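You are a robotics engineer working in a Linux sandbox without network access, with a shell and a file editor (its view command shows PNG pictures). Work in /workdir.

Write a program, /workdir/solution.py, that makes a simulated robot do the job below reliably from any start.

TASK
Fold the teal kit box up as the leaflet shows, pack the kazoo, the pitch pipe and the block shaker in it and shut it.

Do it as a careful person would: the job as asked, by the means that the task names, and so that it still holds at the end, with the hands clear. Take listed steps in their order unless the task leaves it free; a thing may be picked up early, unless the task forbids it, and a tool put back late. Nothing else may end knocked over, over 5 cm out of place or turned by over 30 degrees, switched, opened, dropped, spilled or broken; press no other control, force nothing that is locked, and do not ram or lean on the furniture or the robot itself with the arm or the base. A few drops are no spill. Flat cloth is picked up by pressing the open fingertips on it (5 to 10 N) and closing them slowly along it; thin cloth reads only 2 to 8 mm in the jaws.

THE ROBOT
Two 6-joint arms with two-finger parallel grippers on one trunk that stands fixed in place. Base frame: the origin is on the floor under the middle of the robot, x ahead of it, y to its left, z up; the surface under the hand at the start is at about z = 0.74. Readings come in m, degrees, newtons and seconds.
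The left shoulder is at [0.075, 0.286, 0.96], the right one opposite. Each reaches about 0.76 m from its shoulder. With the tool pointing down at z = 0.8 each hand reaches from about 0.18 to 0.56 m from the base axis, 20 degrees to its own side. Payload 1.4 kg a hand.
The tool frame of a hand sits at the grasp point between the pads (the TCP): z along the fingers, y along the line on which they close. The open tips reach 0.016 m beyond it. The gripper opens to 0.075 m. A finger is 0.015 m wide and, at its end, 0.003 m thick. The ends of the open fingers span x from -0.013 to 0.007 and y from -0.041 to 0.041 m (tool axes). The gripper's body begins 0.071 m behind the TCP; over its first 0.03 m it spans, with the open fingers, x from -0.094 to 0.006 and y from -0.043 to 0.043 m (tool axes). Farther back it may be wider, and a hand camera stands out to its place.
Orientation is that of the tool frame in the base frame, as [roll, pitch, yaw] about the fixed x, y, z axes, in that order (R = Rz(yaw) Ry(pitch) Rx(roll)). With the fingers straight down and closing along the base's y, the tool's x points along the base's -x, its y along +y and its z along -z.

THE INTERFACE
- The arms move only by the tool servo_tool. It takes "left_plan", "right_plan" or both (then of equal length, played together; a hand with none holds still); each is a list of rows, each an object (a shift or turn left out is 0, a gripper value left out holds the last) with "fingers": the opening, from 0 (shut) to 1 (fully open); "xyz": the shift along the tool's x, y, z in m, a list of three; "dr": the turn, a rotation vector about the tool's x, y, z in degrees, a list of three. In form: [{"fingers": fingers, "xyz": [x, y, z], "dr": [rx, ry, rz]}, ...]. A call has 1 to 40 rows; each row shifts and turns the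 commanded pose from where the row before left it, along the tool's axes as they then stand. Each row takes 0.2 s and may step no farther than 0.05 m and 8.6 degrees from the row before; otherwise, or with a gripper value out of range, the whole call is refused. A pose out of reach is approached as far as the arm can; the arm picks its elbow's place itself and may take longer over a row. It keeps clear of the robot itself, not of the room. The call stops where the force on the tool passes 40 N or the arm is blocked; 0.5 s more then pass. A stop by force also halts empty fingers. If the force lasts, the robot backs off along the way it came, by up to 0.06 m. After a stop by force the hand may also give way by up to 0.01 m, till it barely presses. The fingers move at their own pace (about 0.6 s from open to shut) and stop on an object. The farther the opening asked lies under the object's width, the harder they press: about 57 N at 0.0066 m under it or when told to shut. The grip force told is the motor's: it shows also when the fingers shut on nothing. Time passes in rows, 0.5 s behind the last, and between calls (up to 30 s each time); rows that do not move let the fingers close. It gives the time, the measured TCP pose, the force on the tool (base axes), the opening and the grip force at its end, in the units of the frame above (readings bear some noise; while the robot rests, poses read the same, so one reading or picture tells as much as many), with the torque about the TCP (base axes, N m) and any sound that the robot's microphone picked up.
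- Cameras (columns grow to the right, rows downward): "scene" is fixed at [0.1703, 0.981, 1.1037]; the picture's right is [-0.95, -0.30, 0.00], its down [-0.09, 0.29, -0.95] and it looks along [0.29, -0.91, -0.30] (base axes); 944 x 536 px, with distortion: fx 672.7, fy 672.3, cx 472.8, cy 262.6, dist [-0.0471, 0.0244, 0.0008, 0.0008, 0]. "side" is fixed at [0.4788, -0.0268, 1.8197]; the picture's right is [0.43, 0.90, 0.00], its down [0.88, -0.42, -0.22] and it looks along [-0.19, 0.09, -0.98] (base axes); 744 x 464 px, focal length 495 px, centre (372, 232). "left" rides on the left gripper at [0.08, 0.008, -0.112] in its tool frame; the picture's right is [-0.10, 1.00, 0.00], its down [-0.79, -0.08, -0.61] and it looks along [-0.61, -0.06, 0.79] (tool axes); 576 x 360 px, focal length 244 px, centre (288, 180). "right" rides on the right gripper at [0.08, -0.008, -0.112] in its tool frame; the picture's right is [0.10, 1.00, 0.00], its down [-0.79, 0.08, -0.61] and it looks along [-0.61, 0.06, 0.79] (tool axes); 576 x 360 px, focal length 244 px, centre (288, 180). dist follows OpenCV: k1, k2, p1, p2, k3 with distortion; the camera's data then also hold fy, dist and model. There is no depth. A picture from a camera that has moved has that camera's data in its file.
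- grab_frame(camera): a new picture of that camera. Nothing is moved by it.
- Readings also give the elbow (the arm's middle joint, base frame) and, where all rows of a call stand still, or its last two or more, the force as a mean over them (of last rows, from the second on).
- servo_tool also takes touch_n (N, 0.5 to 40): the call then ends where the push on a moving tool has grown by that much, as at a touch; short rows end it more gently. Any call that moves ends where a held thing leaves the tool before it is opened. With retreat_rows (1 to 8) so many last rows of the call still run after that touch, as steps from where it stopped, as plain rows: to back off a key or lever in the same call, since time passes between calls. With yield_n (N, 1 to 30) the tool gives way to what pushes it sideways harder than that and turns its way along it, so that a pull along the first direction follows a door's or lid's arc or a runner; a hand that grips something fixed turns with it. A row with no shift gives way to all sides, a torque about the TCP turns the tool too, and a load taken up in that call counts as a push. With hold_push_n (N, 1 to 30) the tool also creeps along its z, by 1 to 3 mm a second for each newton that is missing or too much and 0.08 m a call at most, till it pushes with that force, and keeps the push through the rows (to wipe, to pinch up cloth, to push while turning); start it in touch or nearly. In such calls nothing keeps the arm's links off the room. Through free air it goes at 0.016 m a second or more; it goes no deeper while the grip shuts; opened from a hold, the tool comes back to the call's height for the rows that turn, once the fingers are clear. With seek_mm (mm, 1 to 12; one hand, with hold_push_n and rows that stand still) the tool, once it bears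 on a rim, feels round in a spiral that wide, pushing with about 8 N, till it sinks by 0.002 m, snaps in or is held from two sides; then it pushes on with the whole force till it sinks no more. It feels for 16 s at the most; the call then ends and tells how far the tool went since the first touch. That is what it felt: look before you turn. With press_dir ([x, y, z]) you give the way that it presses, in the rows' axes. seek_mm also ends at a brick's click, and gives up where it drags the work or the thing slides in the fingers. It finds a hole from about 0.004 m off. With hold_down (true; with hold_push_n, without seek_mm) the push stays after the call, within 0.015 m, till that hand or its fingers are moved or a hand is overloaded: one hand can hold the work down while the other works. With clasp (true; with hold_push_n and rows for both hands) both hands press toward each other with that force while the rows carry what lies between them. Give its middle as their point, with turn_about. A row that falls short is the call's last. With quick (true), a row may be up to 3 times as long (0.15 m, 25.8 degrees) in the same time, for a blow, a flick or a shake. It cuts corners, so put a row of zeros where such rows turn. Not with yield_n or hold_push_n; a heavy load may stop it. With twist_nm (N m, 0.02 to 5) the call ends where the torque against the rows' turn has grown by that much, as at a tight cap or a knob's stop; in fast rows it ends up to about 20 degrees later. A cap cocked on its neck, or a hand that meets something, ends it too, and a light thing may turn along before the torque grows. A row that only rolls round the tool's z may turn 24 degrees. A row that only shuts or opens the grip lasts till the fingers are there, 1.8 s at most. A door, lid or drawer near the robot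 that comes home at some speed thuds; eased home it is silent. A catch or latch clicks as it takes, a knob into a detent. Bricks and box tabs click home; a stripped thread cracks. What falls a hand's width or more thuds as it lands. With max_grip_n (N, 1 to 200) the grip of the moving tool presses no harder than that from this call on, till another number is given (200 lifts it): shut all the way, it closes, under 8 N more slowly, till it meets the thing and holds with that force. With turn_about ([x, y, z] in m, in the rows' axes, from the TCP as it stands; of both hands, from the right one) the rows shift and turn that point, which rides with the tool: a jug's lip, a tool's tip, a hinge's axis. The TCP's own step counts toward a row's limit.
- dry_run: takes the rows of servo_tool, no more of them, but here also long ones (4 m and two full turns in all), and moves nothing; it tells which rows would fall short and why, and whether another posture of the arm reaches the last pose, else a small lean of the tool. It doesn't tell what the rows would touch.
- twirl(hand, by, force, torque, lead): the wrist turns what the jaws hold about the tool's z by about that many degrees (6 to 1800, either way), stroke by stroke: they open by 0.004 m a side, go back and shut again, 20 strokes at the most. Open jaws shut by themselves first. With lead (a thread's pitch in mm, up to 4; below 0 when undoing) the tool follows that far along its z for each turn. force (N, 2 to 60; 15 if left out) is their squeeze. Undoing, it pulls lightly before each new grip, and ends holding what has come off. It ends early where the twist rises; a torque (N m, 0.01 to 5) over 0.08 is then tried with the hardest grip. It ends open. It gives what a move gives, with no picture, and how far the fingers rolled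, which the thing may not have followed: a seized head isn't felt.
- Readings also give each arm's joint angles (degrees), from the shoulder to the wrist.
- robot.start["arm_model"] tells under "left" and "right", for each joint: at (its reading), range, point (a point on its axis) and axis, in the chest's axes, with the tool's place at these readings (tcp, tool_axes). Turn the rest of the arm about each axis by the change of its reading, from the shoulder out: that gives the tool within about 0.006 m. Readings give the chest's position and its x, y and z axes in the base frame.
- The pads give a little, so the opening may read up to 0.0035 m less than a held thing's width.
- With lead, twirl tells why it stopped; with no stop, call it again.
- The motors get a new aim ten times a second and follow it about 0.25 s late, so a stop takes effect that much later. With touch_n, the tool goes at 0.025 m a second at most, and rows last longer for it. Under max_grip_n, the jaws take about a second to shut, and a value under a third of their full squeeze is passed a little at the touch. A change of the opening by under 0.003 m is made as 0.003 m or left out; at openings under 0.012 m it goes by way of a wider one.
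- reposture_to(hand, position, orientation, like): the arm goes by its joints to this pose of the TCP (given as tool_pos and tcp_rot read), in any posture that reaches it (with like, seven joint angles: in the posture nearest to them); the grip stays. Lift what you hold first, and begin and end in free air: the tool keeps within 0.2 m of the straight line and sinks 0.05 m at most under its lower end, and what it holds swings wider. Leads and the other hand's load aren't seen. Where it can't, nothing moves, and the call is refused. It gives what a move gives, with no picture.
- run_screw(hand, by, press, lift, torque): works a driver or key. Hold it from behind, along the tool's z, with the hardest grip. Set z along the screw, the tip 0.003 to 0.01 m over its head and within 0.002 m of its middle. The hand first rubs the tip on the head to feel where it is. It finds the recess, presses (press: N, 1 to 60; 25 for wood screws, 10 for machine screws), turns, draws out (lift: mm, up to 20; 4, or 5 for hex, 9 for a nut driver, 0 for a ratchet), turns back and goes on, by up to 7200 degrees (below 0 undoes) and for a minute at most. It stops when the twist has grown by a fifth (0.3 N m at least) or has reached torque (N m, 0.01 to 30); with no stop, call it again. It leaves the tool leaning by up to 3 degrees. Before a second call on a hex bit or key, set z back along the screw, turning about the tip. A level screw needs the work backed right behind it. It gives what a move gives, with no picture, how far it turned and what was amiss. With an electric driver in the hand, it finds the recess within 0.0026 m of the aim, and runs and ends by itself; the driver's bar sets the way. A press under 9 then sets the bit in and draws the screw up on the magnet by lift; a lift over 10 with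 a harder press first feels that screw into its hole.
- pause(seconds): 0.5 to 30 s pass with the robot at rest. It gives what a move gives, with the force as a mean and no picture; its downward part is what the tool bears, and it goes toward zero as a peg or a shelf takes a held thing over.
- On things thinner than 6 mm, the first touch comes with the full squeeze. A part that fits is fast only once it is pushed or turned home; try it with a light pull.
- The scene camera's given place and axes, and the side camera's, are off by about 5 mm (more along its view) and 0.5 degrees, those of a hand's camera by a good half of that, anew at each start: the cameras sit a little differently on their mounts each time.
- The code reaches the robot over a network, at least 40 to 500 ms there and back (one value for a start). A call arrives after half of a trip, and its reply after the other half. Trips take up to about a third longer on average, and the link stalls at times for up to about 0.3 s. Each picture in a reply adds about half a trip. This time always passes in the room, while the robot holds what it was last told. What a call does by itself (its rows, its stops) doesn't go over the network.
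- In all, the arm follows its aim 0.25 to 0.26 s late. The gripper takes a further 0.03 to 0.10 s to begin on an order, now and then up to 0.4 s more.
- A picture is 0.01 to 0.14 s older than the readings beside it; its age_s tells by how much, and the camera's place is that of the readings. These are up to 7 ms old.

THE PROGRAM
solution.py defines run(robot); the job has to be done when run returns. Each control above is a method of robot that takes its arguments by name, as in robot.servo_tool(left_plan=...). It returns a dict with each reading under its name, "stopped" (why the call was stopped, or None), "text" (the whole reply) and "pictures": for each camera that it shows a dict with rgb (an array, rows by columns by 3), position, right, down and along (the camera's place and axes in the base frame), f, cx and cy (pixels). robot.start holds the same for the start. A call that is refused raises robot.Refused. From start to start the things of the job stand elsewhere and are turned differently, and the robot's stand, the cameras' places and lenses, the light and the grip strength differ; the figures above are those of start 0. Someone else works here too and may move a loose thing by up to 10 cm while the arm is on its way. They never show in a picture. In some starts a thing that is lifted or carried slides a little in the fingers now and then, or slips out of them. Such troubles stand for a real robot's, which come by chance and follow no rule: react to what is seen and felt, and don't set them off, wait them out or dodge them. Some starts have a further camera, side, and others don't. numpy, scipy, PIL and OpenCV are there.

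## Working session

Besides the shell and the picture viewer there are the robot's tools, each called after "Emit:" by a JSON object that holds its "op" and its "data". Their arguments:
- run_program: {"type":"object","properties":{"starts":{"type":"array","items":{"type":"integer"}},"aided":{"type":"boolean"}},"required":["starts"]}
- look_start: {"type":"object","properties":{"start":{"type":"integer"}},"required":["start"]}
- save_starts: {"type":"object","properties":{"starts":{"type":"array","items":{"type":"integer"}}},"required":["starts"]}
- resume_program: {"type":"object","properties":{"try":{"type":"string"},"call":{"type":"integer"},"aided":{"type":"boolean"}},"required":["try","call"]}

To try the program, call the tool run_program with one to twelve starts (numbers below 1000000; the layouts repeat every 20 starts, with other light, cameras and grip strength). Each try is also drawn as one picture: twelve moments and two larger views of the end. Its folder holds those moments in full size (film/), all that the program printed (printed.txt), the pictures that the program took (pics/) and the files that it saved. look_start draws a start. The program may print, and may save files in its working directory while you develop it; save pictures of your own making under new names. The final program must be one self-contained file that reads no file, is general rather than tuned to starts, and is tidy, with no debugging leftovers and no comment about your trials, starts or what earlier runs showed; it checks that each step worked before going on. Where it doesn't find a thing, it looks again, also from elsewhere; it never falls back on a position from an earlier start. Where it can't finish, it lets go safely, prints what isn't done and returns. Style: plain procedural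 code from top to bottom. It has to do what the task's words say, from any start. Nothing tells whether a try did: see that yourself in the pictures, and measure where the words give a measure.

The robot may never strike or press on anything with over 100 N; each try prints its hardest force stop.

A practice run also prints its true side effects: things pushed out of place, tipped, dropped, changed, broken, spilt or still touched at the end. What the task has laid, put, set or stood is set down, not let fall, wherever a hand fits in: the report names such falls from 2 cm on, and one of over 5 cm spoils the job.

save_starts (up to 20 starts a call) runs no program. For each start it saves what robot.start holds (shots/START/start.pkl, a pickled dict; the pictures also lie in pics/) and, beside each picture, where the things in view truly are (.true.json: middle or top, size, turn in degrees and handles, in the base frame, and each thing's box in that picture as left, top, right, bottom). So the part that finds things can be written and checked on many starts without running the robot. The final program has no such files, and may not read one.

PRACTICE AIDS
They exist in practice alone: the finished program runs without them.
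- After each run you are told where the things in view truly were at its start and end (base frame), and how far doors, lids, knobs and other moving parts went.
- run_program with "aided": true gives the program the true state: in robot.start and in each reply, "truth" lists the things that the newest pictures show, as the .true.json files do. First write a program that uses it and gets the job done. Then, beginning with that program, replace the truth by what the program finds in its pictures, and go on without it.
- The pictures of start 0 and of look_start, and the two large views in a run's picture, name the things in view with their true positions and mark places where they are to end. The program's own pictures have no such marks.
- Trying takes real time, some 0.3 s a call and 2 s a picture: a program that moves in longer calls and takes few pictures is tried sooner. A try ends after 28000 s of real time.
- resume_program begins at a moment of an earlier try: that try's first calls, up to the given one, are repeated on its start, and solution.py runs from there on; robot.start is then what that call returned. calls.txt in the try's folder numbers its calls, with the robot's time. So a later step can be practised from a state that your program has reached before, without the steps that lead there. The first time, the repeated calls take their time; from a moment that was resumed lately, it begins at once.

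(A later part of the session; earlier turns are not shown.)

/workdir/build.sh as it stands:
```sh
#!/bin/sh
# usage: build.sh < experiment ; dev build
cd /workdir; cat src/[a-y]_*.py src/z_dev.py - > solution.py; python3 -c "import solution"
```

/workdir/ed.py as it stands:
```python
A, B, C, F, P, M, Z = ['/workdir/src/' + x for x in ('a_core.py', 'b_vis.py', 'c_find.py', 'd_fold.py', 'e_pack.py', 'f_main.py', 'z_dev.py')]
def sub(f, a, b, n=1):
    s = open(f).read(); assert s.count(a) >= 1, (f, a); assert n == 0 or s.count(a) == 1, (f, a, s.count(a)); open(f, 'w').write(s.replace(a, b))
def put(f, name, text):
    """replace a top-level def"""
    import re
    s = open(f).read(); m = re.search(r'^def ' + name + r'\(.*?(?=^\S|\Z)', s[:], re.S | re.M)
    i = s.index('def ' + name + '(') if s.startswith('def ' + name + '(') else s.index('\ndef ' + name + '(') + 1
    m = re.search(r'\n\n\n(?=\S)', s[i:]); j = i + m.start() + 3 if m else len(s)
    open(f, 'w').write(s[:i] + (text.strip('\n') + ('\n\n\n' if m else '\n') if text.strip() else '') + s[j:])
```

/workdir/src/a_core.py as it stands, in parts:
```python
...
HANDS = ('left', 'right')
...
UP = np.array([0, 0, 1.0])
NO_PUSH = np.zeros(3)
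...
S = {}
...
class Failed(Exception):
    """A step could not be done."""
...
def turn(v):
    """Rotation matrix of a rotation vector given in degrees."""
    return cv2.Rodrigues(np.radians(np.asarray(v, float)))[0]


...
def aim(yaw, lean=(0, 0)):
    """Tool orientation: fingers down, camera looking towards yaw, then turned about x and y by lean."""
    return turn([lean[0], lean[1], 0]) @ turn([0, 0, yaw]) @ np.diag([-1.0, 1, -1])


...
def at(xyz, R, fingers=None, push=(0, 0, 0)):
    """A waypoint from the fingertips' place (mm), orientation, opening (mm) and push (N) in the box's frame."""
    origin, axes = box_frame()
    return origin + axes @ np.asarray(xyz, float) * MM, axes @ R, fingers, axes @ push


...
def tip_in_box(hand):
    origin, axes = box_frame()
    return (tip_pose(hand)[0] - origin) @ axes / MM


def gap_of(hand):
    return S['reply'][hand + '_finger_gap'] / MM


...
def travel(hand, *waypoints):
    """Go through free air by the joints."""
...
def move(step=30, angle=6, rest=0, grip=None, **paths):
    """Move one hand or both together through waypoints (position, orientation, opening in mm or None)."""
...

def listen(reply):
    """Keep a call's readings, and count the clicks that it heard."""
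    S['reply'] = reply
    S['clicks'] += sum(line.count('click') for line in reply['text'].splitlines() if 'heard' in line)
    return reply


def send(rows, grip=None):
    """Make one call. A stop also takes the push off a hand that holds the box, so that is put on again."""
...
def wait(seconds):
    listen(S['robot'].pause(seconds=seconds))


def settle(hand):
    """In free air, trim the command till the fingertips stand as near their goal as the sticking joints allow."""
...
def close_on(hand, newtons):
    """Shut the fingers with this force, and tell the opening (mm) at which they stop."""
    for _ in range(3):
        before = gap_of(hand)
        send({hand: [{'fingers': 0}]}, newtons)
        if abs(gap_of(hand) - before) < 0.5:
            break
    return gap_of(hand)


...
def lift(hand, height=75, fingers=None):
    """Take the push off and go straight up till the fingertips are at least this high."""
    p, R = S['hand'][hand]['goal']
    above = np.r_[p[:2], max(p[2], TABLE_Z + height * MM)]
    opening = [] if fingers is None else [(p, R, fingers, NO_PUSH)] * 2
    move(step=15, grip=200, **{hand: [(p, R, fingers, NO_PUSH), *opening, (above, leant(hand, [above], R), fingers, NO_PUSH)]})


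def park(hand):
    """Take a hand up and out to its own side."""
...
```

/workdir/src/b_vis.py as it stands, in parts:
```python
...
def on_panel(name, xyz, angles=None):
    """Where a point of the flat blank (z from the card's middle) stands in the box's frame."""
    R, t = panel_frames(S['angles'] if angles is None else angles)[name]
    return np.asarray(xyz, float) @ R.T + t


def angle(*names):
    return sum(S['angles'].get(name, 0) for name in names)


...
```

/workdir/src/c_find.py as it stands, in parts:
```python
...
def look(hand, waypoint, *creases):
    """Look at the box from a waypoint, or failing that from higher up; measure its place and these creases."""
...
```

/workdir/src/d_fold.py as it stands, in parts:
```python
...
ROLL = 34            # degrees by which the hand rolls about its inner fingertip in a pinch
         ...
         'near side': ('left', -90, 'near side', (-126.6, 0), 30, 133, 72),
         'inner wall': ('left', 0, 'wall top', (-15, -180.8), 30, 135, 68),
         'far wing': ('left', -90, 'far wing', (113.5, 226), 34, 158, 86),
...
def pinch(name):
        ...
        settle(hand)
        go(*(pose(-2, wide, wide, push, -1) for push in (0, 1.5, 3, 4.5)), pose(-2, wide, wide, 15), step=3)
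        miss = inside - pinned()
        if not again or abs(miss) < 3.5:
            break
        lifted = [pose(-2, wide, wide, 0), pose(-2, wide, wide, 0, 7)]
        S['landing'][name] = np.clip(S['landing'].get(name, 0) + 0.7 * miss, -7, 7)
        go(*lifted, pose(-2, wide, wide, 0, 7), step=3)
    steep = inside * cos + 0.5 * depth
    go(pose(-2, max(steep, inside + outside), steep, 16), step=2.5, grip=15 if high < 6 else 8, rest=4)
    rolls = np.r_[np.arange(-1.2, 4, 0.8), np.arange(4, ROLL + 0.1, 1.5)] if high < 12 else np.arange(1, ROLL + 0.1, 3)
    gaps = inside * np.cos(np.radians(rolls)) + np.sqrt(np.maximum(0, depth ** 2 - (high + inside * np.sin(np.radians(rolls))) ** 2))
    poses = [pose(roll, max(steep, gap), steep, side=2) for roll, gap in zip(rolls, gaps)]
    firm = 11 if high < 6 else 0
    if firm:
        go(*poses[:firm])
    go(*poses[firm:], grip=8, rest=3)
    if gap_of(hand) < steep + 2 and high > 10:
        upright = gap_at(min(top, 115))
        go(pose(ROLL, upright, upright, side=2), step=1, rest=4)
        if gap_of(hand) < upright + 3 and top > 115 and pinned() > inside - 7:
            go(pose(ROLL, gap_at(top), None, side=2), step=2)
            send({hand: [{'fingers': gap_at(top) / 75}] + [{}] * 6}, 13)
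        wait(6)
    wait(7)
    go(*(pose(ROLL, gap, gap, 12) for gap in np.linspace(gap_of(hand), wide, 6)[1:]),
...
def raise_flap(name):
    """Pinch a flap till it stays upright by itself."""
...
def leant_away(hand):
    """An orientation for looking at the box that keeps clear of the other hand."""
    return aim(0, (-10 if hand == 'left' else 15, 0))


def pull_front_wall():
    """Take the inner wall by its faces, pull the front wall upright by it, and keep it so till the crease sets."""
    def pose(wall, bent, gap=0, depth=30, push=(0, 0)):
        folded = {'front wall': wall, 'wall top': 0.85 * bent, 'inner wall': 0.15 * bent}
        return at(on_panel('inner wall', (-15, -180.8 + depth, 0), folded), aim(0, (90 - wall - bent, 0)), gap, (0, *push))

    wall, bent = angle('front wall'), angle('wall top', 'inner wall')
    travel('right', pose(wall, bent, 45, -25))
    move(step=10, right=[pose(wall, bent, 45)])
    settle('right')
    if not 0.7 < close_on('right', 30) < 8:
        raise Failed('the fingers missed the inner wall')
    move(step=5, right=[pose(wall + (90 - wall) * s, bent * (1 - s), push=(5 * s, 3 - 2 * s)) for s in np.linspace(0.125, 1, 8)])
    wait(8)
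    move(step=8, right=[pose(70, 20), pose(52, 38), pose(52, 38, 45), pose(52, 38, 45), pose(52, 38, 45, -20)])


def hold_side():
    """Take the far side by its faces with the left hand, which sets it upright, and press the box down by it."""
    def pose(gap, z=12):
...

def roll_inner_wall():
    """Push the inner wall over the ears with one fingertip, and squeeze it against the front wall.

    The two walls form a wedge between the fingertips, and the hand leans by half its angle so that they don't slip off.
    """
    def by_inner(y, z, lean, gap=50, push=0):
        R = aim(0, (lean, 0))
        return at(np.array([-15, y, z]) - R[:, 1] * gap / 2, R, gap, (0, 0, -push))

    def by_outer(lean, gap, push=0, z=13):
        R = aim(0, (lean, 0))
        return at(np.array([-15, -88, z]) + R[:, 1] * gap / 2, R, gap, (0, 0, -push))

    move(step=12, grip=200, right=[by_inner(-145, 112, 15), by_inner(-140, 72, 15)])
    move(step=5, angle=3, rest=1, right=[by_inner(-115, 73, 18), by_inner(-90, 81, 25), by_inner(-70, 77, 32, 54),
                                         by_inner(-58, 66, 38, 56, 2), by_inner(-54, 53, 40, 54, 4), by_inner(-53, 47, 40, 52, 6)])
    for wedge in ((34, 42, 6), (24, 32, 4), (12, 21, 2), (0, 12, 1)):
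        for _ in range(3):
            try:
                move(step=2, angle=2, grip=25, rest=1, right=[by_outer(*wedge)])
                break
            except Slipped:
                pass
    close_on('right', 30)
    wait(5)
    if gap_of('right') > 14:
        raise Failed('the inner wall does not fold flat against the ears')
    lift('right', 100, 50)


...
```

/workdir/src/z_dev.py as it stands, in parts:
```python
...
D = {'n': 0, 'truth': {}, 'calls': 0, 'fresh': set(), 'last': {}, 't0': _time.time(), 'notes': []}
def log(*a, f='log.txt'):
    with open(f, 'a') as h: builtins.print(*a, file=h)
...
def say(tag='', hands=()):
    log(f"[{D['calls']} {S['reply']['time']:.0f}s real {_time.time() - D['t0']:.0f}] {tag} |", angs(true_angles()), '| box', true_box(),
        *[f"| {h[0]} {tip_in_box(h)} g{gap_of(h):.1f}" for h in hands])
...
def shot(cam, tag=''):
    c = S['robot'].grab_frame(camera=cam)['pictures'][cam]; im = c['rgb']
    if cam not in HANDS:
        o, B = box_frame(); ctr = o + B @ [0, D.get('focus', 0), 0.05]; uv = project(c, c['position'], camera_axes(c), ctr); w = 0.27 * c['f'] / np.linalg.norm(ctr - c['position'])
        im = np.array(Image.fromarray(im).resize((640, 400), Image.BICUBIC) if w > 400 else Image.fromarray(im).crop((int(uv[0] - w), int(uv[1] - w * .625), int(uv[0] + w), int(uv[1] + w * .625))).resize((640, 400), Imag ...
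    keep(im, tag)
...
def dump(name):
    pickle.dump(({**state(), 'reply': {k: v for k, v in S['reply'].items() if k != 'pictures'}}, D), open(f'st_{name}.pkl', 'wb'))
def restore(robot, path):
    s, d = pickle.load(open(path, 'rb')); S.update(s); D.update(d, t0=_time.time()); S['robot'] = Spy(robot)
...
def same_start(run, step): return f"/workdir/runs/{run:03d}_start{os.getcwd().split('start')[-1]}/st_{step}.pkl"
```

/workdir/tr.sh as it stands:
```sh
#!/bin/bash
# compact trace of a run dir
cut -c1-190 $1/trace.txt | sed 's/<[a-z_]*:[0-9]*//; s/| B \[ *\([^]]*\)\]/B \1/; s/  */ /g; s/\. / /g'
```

```bash
cd /workdir
cp -r src my/src_v7
python3 - <<'E'
exec(open('/workdir/ed.py').read())
sub(F,"(-15, -180.8), 30, 135, 68)","(-15, -180.8), 30, 75, 19)")
sub(F,"    steep = inside * cos + 0.5 * depth\n","    steep = inside * cos + depth * np.cos(np.radians(min(top - ROLL, 60)))\n")
sub(F,"    if gap_of(hand) < steep + 2 and high > 10:","    if gap_of(hand) < steep + 2 and high > 10 and top > 100:")
put(F,'pull_front_wall','''
def pull_front_wall():
    """Take the inner wall by its faces, pull the front wall upright by it, and keep it so till the crease sets."""
    def pose(wall, bent, gap=0, depth=22, push=(0, 0), shift=(0, 0)):
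        folded = {'front wall': wall, 'wall top': 0.6 * bent, 'inner wall': 0.4 * bent}
        return at(on_panel('inner wall', (-10, -180.8 + depth, 0), folded) + (0, *shift), aim(0, (90 - wall - bent, 0)),
                  gap, (0, *push))

    wall, bent = angle('front wall') + 7, max(35 - angle('front wall'), angle('wall top', 'inner wall')) - 7
    travel('right', pose(wall, bent, 50, shift=(-40, 60)))
    move(step=12, grip=200, right=[pose(wall, bent, 50, shift=(-40, 6))])
    settle('right')
    move(step=6, right=[pose(wall, bent, 50, shift=(-20, 0)), pose(wall, bent, 50)])
    if not 0.7 < close_on('right', 30) < 8:
        raise Failed('the fingers missed the inner wall')
    move(step=5, right=[pose(wall + (90 - wall) * s, bent * (1 - s), push=(5 * s, 3 - 2 * s)) for s in np.linspace(0.125, 1, 8)])
    wait(8)
    move(step=8, right=[pose(70, 10), pose(52, 18), pose(52, 18, 34), pose(52, 18, 34), pose(52, 18, 34, -20)])
''')
put(F,'roll_inner_wall','''
def roll_inner_wall():
    """Push the inner wall over the ears with one fingertip, and squeeze it against the front wall.

    The two walls form a wedge between the fingertips, and the hand leans by half its angle so that they don't slip off.
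    They start close to the creases and are drawn down the walls, since only so the narrow wall top takes its bend.
    """
    def by_inner(y, z, lean, gap=34, push=(0, 0)):
        R = aim(0, (lean, 0))
        return at(np.array([-10, y, z]) - R[:, 1] * gap / 2, R, gap, (0, *push))

    def by_outer(z, lean, gap, push):
        R = aim(0, (lean, 0))
        return at(np.array([-10, -88, z]) + R[:, 1] * gap / 2, R, gap, (0, 0, -push))

    move(step=12, grip=200, right=[by_inner(-165, 95, 38), by_inner(-145, 50, 38)])
    for w in [by_inner(-125, 59, 38), by_inner(-108, 68, 35, push=(2, 0)), by_inner(-88, 72, 32, push=(4, 0)), by_inner(-75, 69, 32, push=(5, -3)),
              by_inner(-66, 60, 34, push=(4, -6)), by_inner(-62, 48, 36, push=(2, -8))]:
        move(step=4, angle=3, right=[w])
    for wedge in ((27, 30, 27, 10), (24, 20, 22, 10), (16, 10, 18, 6), (12, 0, 12, 2)):
        insist(step=2, angle=2, grip=25, rest=1, right=[by_outer(*wedge)])
        wait(3)
    close_on('right', 30)
''')
sub(A,'''def listen(reply):''','''def insist(**how):
    """Move, and go on where the fingers only lost touch for a moment with the springy card between them."""
    for _ in range(4):
        try:
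            return move(**how)
        except Slipped:
            pass


def listen(reply):''')
sub(A,'''        send({hand: [{'fingers': 0}]}, newtons)
        if abs''','''        try:
            send({hand: [{'fingers': 0}]}, newtons)
        except Slipped:
            continue
        if abs''')
E
cat > exp081.py <<'E'
def exp(robot):
    restore(robot, same_start(58, 4))
    raise_flap('inner wall'); say('flap')
    hold_side(); dump('held'); log('resume held', D['calls'])
    look('right', at((-15, -160, 100), leant_away('right')), 'wall top')
    pull_front_wall(); say('pulled', HANDS)
    roll_inner_wall(); say('closed', HANDS)
    p, R = S['hand']['left']['goal']
    move(step=15, grip=200, left=[(p, R, 24, NO_PUSH)] * 3 + [(p - 0.1 * R[:, 2] + 0.015 * UP, R, 24, NO_PUSH)]); park('left')
    x, y, z = tip_in_box('right')
    def pry(lean, push):
        R = aim(0, (lean, 0)) @ turn([0, lean / 2, 0])
        return at(np.array([x, y + 4.5, z]) - R[:, 1] * gap_of('right') / 2, R, None, (0, 0, -push))
    for lean in (0, -8, -14, -20):
        insist(step=2, angle=2, rest=1, right=[pry(lean, 14)])
        if S['clicks'] >= 2: break
    wait(3); shot('scene', 'held')
    insist(step=2, angle=2, rest=1, right=[pry(lean, 8)])
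    send({'right': [{'fingers': 36 / 75}]}, 200)
    lift('right', 100, 36); say('up', HANDS)
E
./build.sh < exp081.py
```

```text
(no output)
```

Emit:
{"op": "resume_program", "data": {"try": "058_start13", "call": 178, "aided": true}}

```text
start 13: the program ran to its end; ended at 756 s after 69 calls; force stops 0; side effects: wb box inner is still touched; picture: runs/081_start13/film.png
truly, at the start (base frame, m): teal kit box middle [0.365, 0.103, 0.741], turned -3.0 degrees; kazoo middle [0.323, -0.196, 0.753], turned 91.0 degrees; teal kit box inside top [0.365, 0.104, 0.743], turned -3.0 degrees; pitch pipe middle [0.555, -0.205, 0.749], turned 166.0 degrees; block shaker middle [0.412, -0.341, 0.755], turned -123.0 degrees; teal kit box left side middle [0.261, 0.108, 0.741], turned to 0.0 degrees (shut 90.0, open 0.0); teal kit box front wall middle [0.359, -0.007, 0.741], turned to -0.0 degrees (shut 90.0, open 0.0); teal kit box left front ear middle [0.255, -0.003, 0.741], turned to -0.0 degrees (shut 90.0, open 0.0); teal kit box wall top middle [0.357, -0.032, 0.741], turned to -0.0 degrees (shut 90.0, open 0.0); teal kit box inner wall middle [0.356, -0.058, 0.741], turned to 0.0 degrees (shut 90.0, open 0.0); teal kit box back wall middle [0.371, 0.212, 0.741], turned to -0.0 degrees (shut 90.0, open 0.0); teal kit box right side middle [0.469, 0.097, 0.741], turned to 0.0 degrees (shut 90.0, open 0.0); teal kit box left back ear middle [0.267, 0.217, 0.741], turned to 0.0 degrees (shut 90.0, open 0.0); teal kit box right front ear middle [0.462, -0.015, 0.741], turned to -0.0 degrees (shut 90.0, open 0.0); teal kit box right back ear middle [0.475, 0.205, 0.741], turned to 0.0 degrees (shut 90.0, open 0.0); leaflet middle [0.61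, 0.089, 0.873], turned -91.0 degrees
truly, at the end (base frame, m): teal kit box middle [0.385, 0.122, 0.741], turned -11.0 degrees; kazoo middle [0.323, -0.196, 0.753], turned 91.0 degrees; teal kit box inside top [0.386, 0.124, 0.743], turned -11.0 degrees; pitch pipe middle [0.555, -0.205, 0.749], turned 166.0 degrees; block shaker middle [0.412, -0.341, 0.755], turned -123.0 degrees; teal kit box wall top middle [0.37, 0.041, 0.787], turned to 88.4 degrees (shut 90.0, open 0.0); teal kit box inner wall middle [0.375, 0.066, 0.786], turned to 1.4 degrees (shut 90.0, open 0.0); teal kit box front wall middle [0.369, 0.037, 0.764], turned to 90.8 degrees (shut 90.0, open 0.0); teal kit box left front ear middle [0.318, 0.06, 0.764], turned to 110.2 degrees (shut 90.0, open 0.0); teal kit box right front ear middle [0.423, 0.034, 0.764], turned to 97.0 degrees (shut 90.0, open 0.0); teal kit box left side middle [0.305, 0.137, 0.764], turned to 89.2 degrees (shut 90.0, open 0.0); teal kit box right side middle [0.466, 0.107, 0.764], turned to 89.1 degrees (shut 90.0, open 0.0); teal kit box left back ear middle [0.346, 0.215, 0.764], turned to 87.2 degrees (shut 90.0, open 0.0); teal kit box right back ear middle [0.457, 0.196, 0.764], turned to 82.9 degrees (shut 90.0, open 0.0); teal kit box back wall middle [0.406, 0.229, 0.742], turned to 0.0 degrees (shut 90.0, open 0.0); leaflet middle [0.619, 0.086, 0.873], turned -93.0 degrees
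truly, parts that move: teal kit box left side turns from 90 (shut) to 0 (open) degrees: 0 at the start, 0 to 134.5 on the way, 89.2 at the end; teal kit box front wall turns from 90 (shut) to 0 (open) degrees: -0 at the start, -0 to 91.4 on the way, 90.8 at the end; teal kit box left front ear turns from 90 (shut) to 0 (open) degrees: -0 at the start, -0.6 to 139.8 on the way, 110.2 at the end; teal kit box wall top turns from 90 (shut) to 0 (open) degrees: -0 at the start, -0.2 to 88.4 on the way, 88.4 at the end; teal kit box inner wall turns from 90 (shut) to 0 (open) degrees: 0 at the start, -6 to 13.8 on the way, 1.4 at the end; teal kit box back wall turns from 90 (shut) to 0 (open) degrees: -0 at the start, -0.1 to 0.1 on the way, 0 at the end; teal kit box right side turns from 90 (shut) to 0 (open) degrees: 0 at the start, 0 to 124.5 on the way, 89.1 at the end; teal kit box left back ear turns from 90 (shut) to 0 (open) degrees: 0 at the start, -0.6 to 147 on the way, 87.2 at the end
```

```bash
cd /workdir && cat > t2.sh <<'E'
#!/bin/bash
# t2.sh DIR FROMCALL [TO]
./tr.sh runs/$1 | awk -v a=$2 -v b=${3:-9999} '$1>=a && $1<=b' | sed 's/stopped in row.*left the tool.*/SLIP/; s/ [0-9]*s / /' | cut -c1-140
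grep -E "ERR|TEXT.*reach" runs/$1/log.txt | cut -c1-260
E
chmod +x t2.sh; grep -E "fit|pinch|flap|resume" runs/081_start13/log.txt | cut -c1-150; ./t2.sh 081_start13 $(grep "resume held" runs/081_start13/log.txt | awk '{print $3}')
```

```text
  180 fit l ok 113/163 d[-0.  4. -1.] WT5/0(n39) box [362. 100.  -1.] err [  0. -10.  -1.]
     pinch IW i18 g75 F17 A0 | i17 g66 F15 A0 | i16 g54 F24 A43 bias 0
  189 fit l ok 129/218 d[ -4. -16.  -1.] WT12/12(n38) box [377. 108.  -6.] err [ 1. -7.  0.]
     pinch IW i20 g74 F16 A11 | i18 g67 F17 A11 | i18 g54 F25 A55 bias 0
  198 fit l ok 131/198 d[ -2. -10.  -1.] WT19/21(n48) box [385. 111.  -9.] err [ 1. -9.  0.]
     pinch IW i20 g74 F16 A21 | i20 g68 F17 A21 | i20 g54 F23 A70 bias 0
  206 fit l ok 125/191 d[-0. -5. -0.] WT30/32(n45) box [390. 112. -11.] err [ 2. -8. -1.]
[206 640s real 147] flap | nS74 nFE83 WT32 IW1 fS74 nBE87 fFE86 fBE83 | box [388. 120. -10.]
resume held 212
  215 fit r ok 156/283 d[ 6.  0. -1.] WT33/32(n44) box [385. 111. -11.] err [-1. -9. -1.]
212 hold_side:1085 | B 386 120 -10 | l[79.3 38.2 8.2] g2.2/32 F[ 0 -1 10.] 
214 travel:225 | B 386 120 -10 | r[ -15.9 -160.5 99.1] g74.9/0 F[2 1 1.] 
216 travel:225 | B 386 120 -10 | r[ -9.1 -194.2 81.8] g49.9/0 F[ 3 1 -1.] 
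217 pull_front_wall:1062 | B 386 120 -10 | r[ -13 -195.6 25.9] g49.9/0 F[-1 -1 1.] 
218 settle:295 | B 386 120 -10 | r[ -8.8 -194.3 26.4] g49.9/0 F[-1 1 1.] 
219 pull_front_wall:1064 | B 386 120 -10 | r[ -8.3 -156.6 21.9] g49.9/0 F[-1 -3 2.] 
220 close_on:303 | FW2 B 386 120 -10 | r[ -7.6 -153.4 19.7] g2.6/30 F[-0 -1 1.] 
221 close_on:303 | B 386 120 -10 | r[ -7.6 -153.4 19.7] g2.6/31 F[-1 -2 1.] 
222 pull_front_wall:1067 | FW80 nFE86 WT18 IW-6 fFE89 B 385 122 -11 | r[-13.1 -87.4 76.7] g2.6/31 F[ -4 -10 -0.] 
223 pull_front_wall:1068 | B 385 122 -11 
224 pull_front_wall:1069 | FW45 nFE83 WT27 IW-1 fFE87 B 385 121 -11 | r[ -9.5 -139.7 101.4] g34.6/0 F[-1 0 -2.] 
225 roll_inner_wall:1102 | B 385 121 -11 | r[ -10.1 -160 37.4] g34.6/0 F[-2 -2 0.] 
226 roll_inner_wall:1105 | WT29 B 385 121 -11 | r[ -8.9 -139.1 47.2] g34.6/0 F[-3 -3 1.] 
227 roll_inner_wall:1105 | FW61 WT33 IW0 fFE88 B 385 121 -11 | r[ -8.6 -118.8 60.4] g34.2/0 F[-2 -3 1.] 
228 roll_inner_wall:1105 | FW75 nFE85 WT40 IW3 fFE89 B 385 121 -11 | r[ -9 -91.8 70.8] g34.2/0 F[-3 -5 1.] 
229 roll_inner_wall:1105 | FW81 nFE89 WT47 IW5 B 385 121 -11 | r[ -8.9 -77.9 65.5] g34.6/0 F[-2 -4 2.] 
230 roll_inner_wall:1105 | FW86 nFE99 WT52 IW6 B 385 121 -11 | r[ -8.4 -68.2 58.2] g34.2/0 F[ 1 -2 8.] 
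231 roll_inner_wall:1105 | FW91 nFE103 WT48 IW2 fFE97 B 385 122 -11 | r[ -8 -65.6 56.9] g33.9/0 F[ 1 -5 16.] 
232 insist:253 | nS76 nFE105 WT53 IW3 fFE103 B 385 122 -11 | r[ -8.3 -68 52.1] g25.9/0 F[-1 -6 19.] 
233 roll_inner_wall:1108 | B 385 122 -11 
234 insist:253 | nS78 nFE109 WT61 IW5 fFE107 B 385 122 -11 | r[ -8.5 -68.6 48.6] g21.8/0 F[-2 -6 19.] 
235 roll_inner_wall:1108 | B 385 122 -11 
236 insist:253 | nS82 nFE113 WT71 B 385 122 -11 | r[ -8.3 -69.3 46.1] g17.6/0 F[-1 -6 18.] 
237 roll_inner_wall:1108 | B 385 122 -11 
238 insist:253 | nS87 nFE115 WT81 fFE108 B 385 122 -11 | r[ -8 -70.8 44.7] g12.5/4 F[-3 -5 12.] 
239 roll_inner_wall:1108 | fFE102 B 385 122 -11 
240 close_on:303 | nS88 nFE110 WT85 IW1 fFE97 B 385 122 -11 | r[ -7.8 -73.9 44.3] g0.0/4 F[-2 -4 12.] 
241 close_on:303 | B 385 122 -11 | r[ -7.8 -73.9 44.3] g0.0/4 F[-2 -5 14.] 
242 | B 385 122 -11 | l[ 85.3 96.7 106 ] g24.3/0 F[-2 -1 -2.] 
243 travel:225 | fS89 B 385 122 -11 | l[-141.1 288.3 249.4] g0.0/37 F[3 2 0.] 
244 insist:253 | WT86 B 385 122 -11 | r[ -7.9 -74.1 43.7] g0.0/2 F[-1 -2 16.] 
245 insist:253 | nS89 WT88 B 385 122 -11 | r[ -7.9 -73.4 44.1] g0.0/0 F[-0 -3 14.] 
246 insist:253 | B 385 122 -11 | r[ -7.5 -72.2 44.8] g0.0/0 F[-2 -4 15.] 
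ERR Failed('the right hand cannot reach [0.364, 0.044, 0.784]') ['exp:insist(step=2, angle=2, rest=1, right=[pry(lean, 14)])', 'insist:return move(**how)', 'move:play({hand: solve(hand, poses[hand] + poses[hand][-1:] * rest) for han', "solve:raise Failed(f'the
```

```bash
cd /workdir && wc -l src/*.py && ls
```

```text
  380 src/a_core.py
  336 src/b_vis.py
  144 src/c_find.py
  354 src/d_fold.py
  233 src/e_pack.py
   70 src/f_main.py
  125 src/z_dev.py
 1642 total
build.sh
cal1.py
cal2.py
cases.py
dev0.py
ed.py
exp.py
exp043.py
exp046.py
exp051.py
exp052.py
exp056.py
exp059.py
exp063.py
exp069.py
exp071.py
exp072.py
exp080.py
exp081.py
hand1.py
kin.py
kin0.py
lag.py
last.sh
lay.py
ll.sh
mont.py
my
off.py
pics
reach.py
rect.py
rmap.py
runs
shots
solution.py
src
start0
t2.sh
tab.py
tab2.py
tab3.py
tips.py
top.py
tr.sh
vis0.py
```

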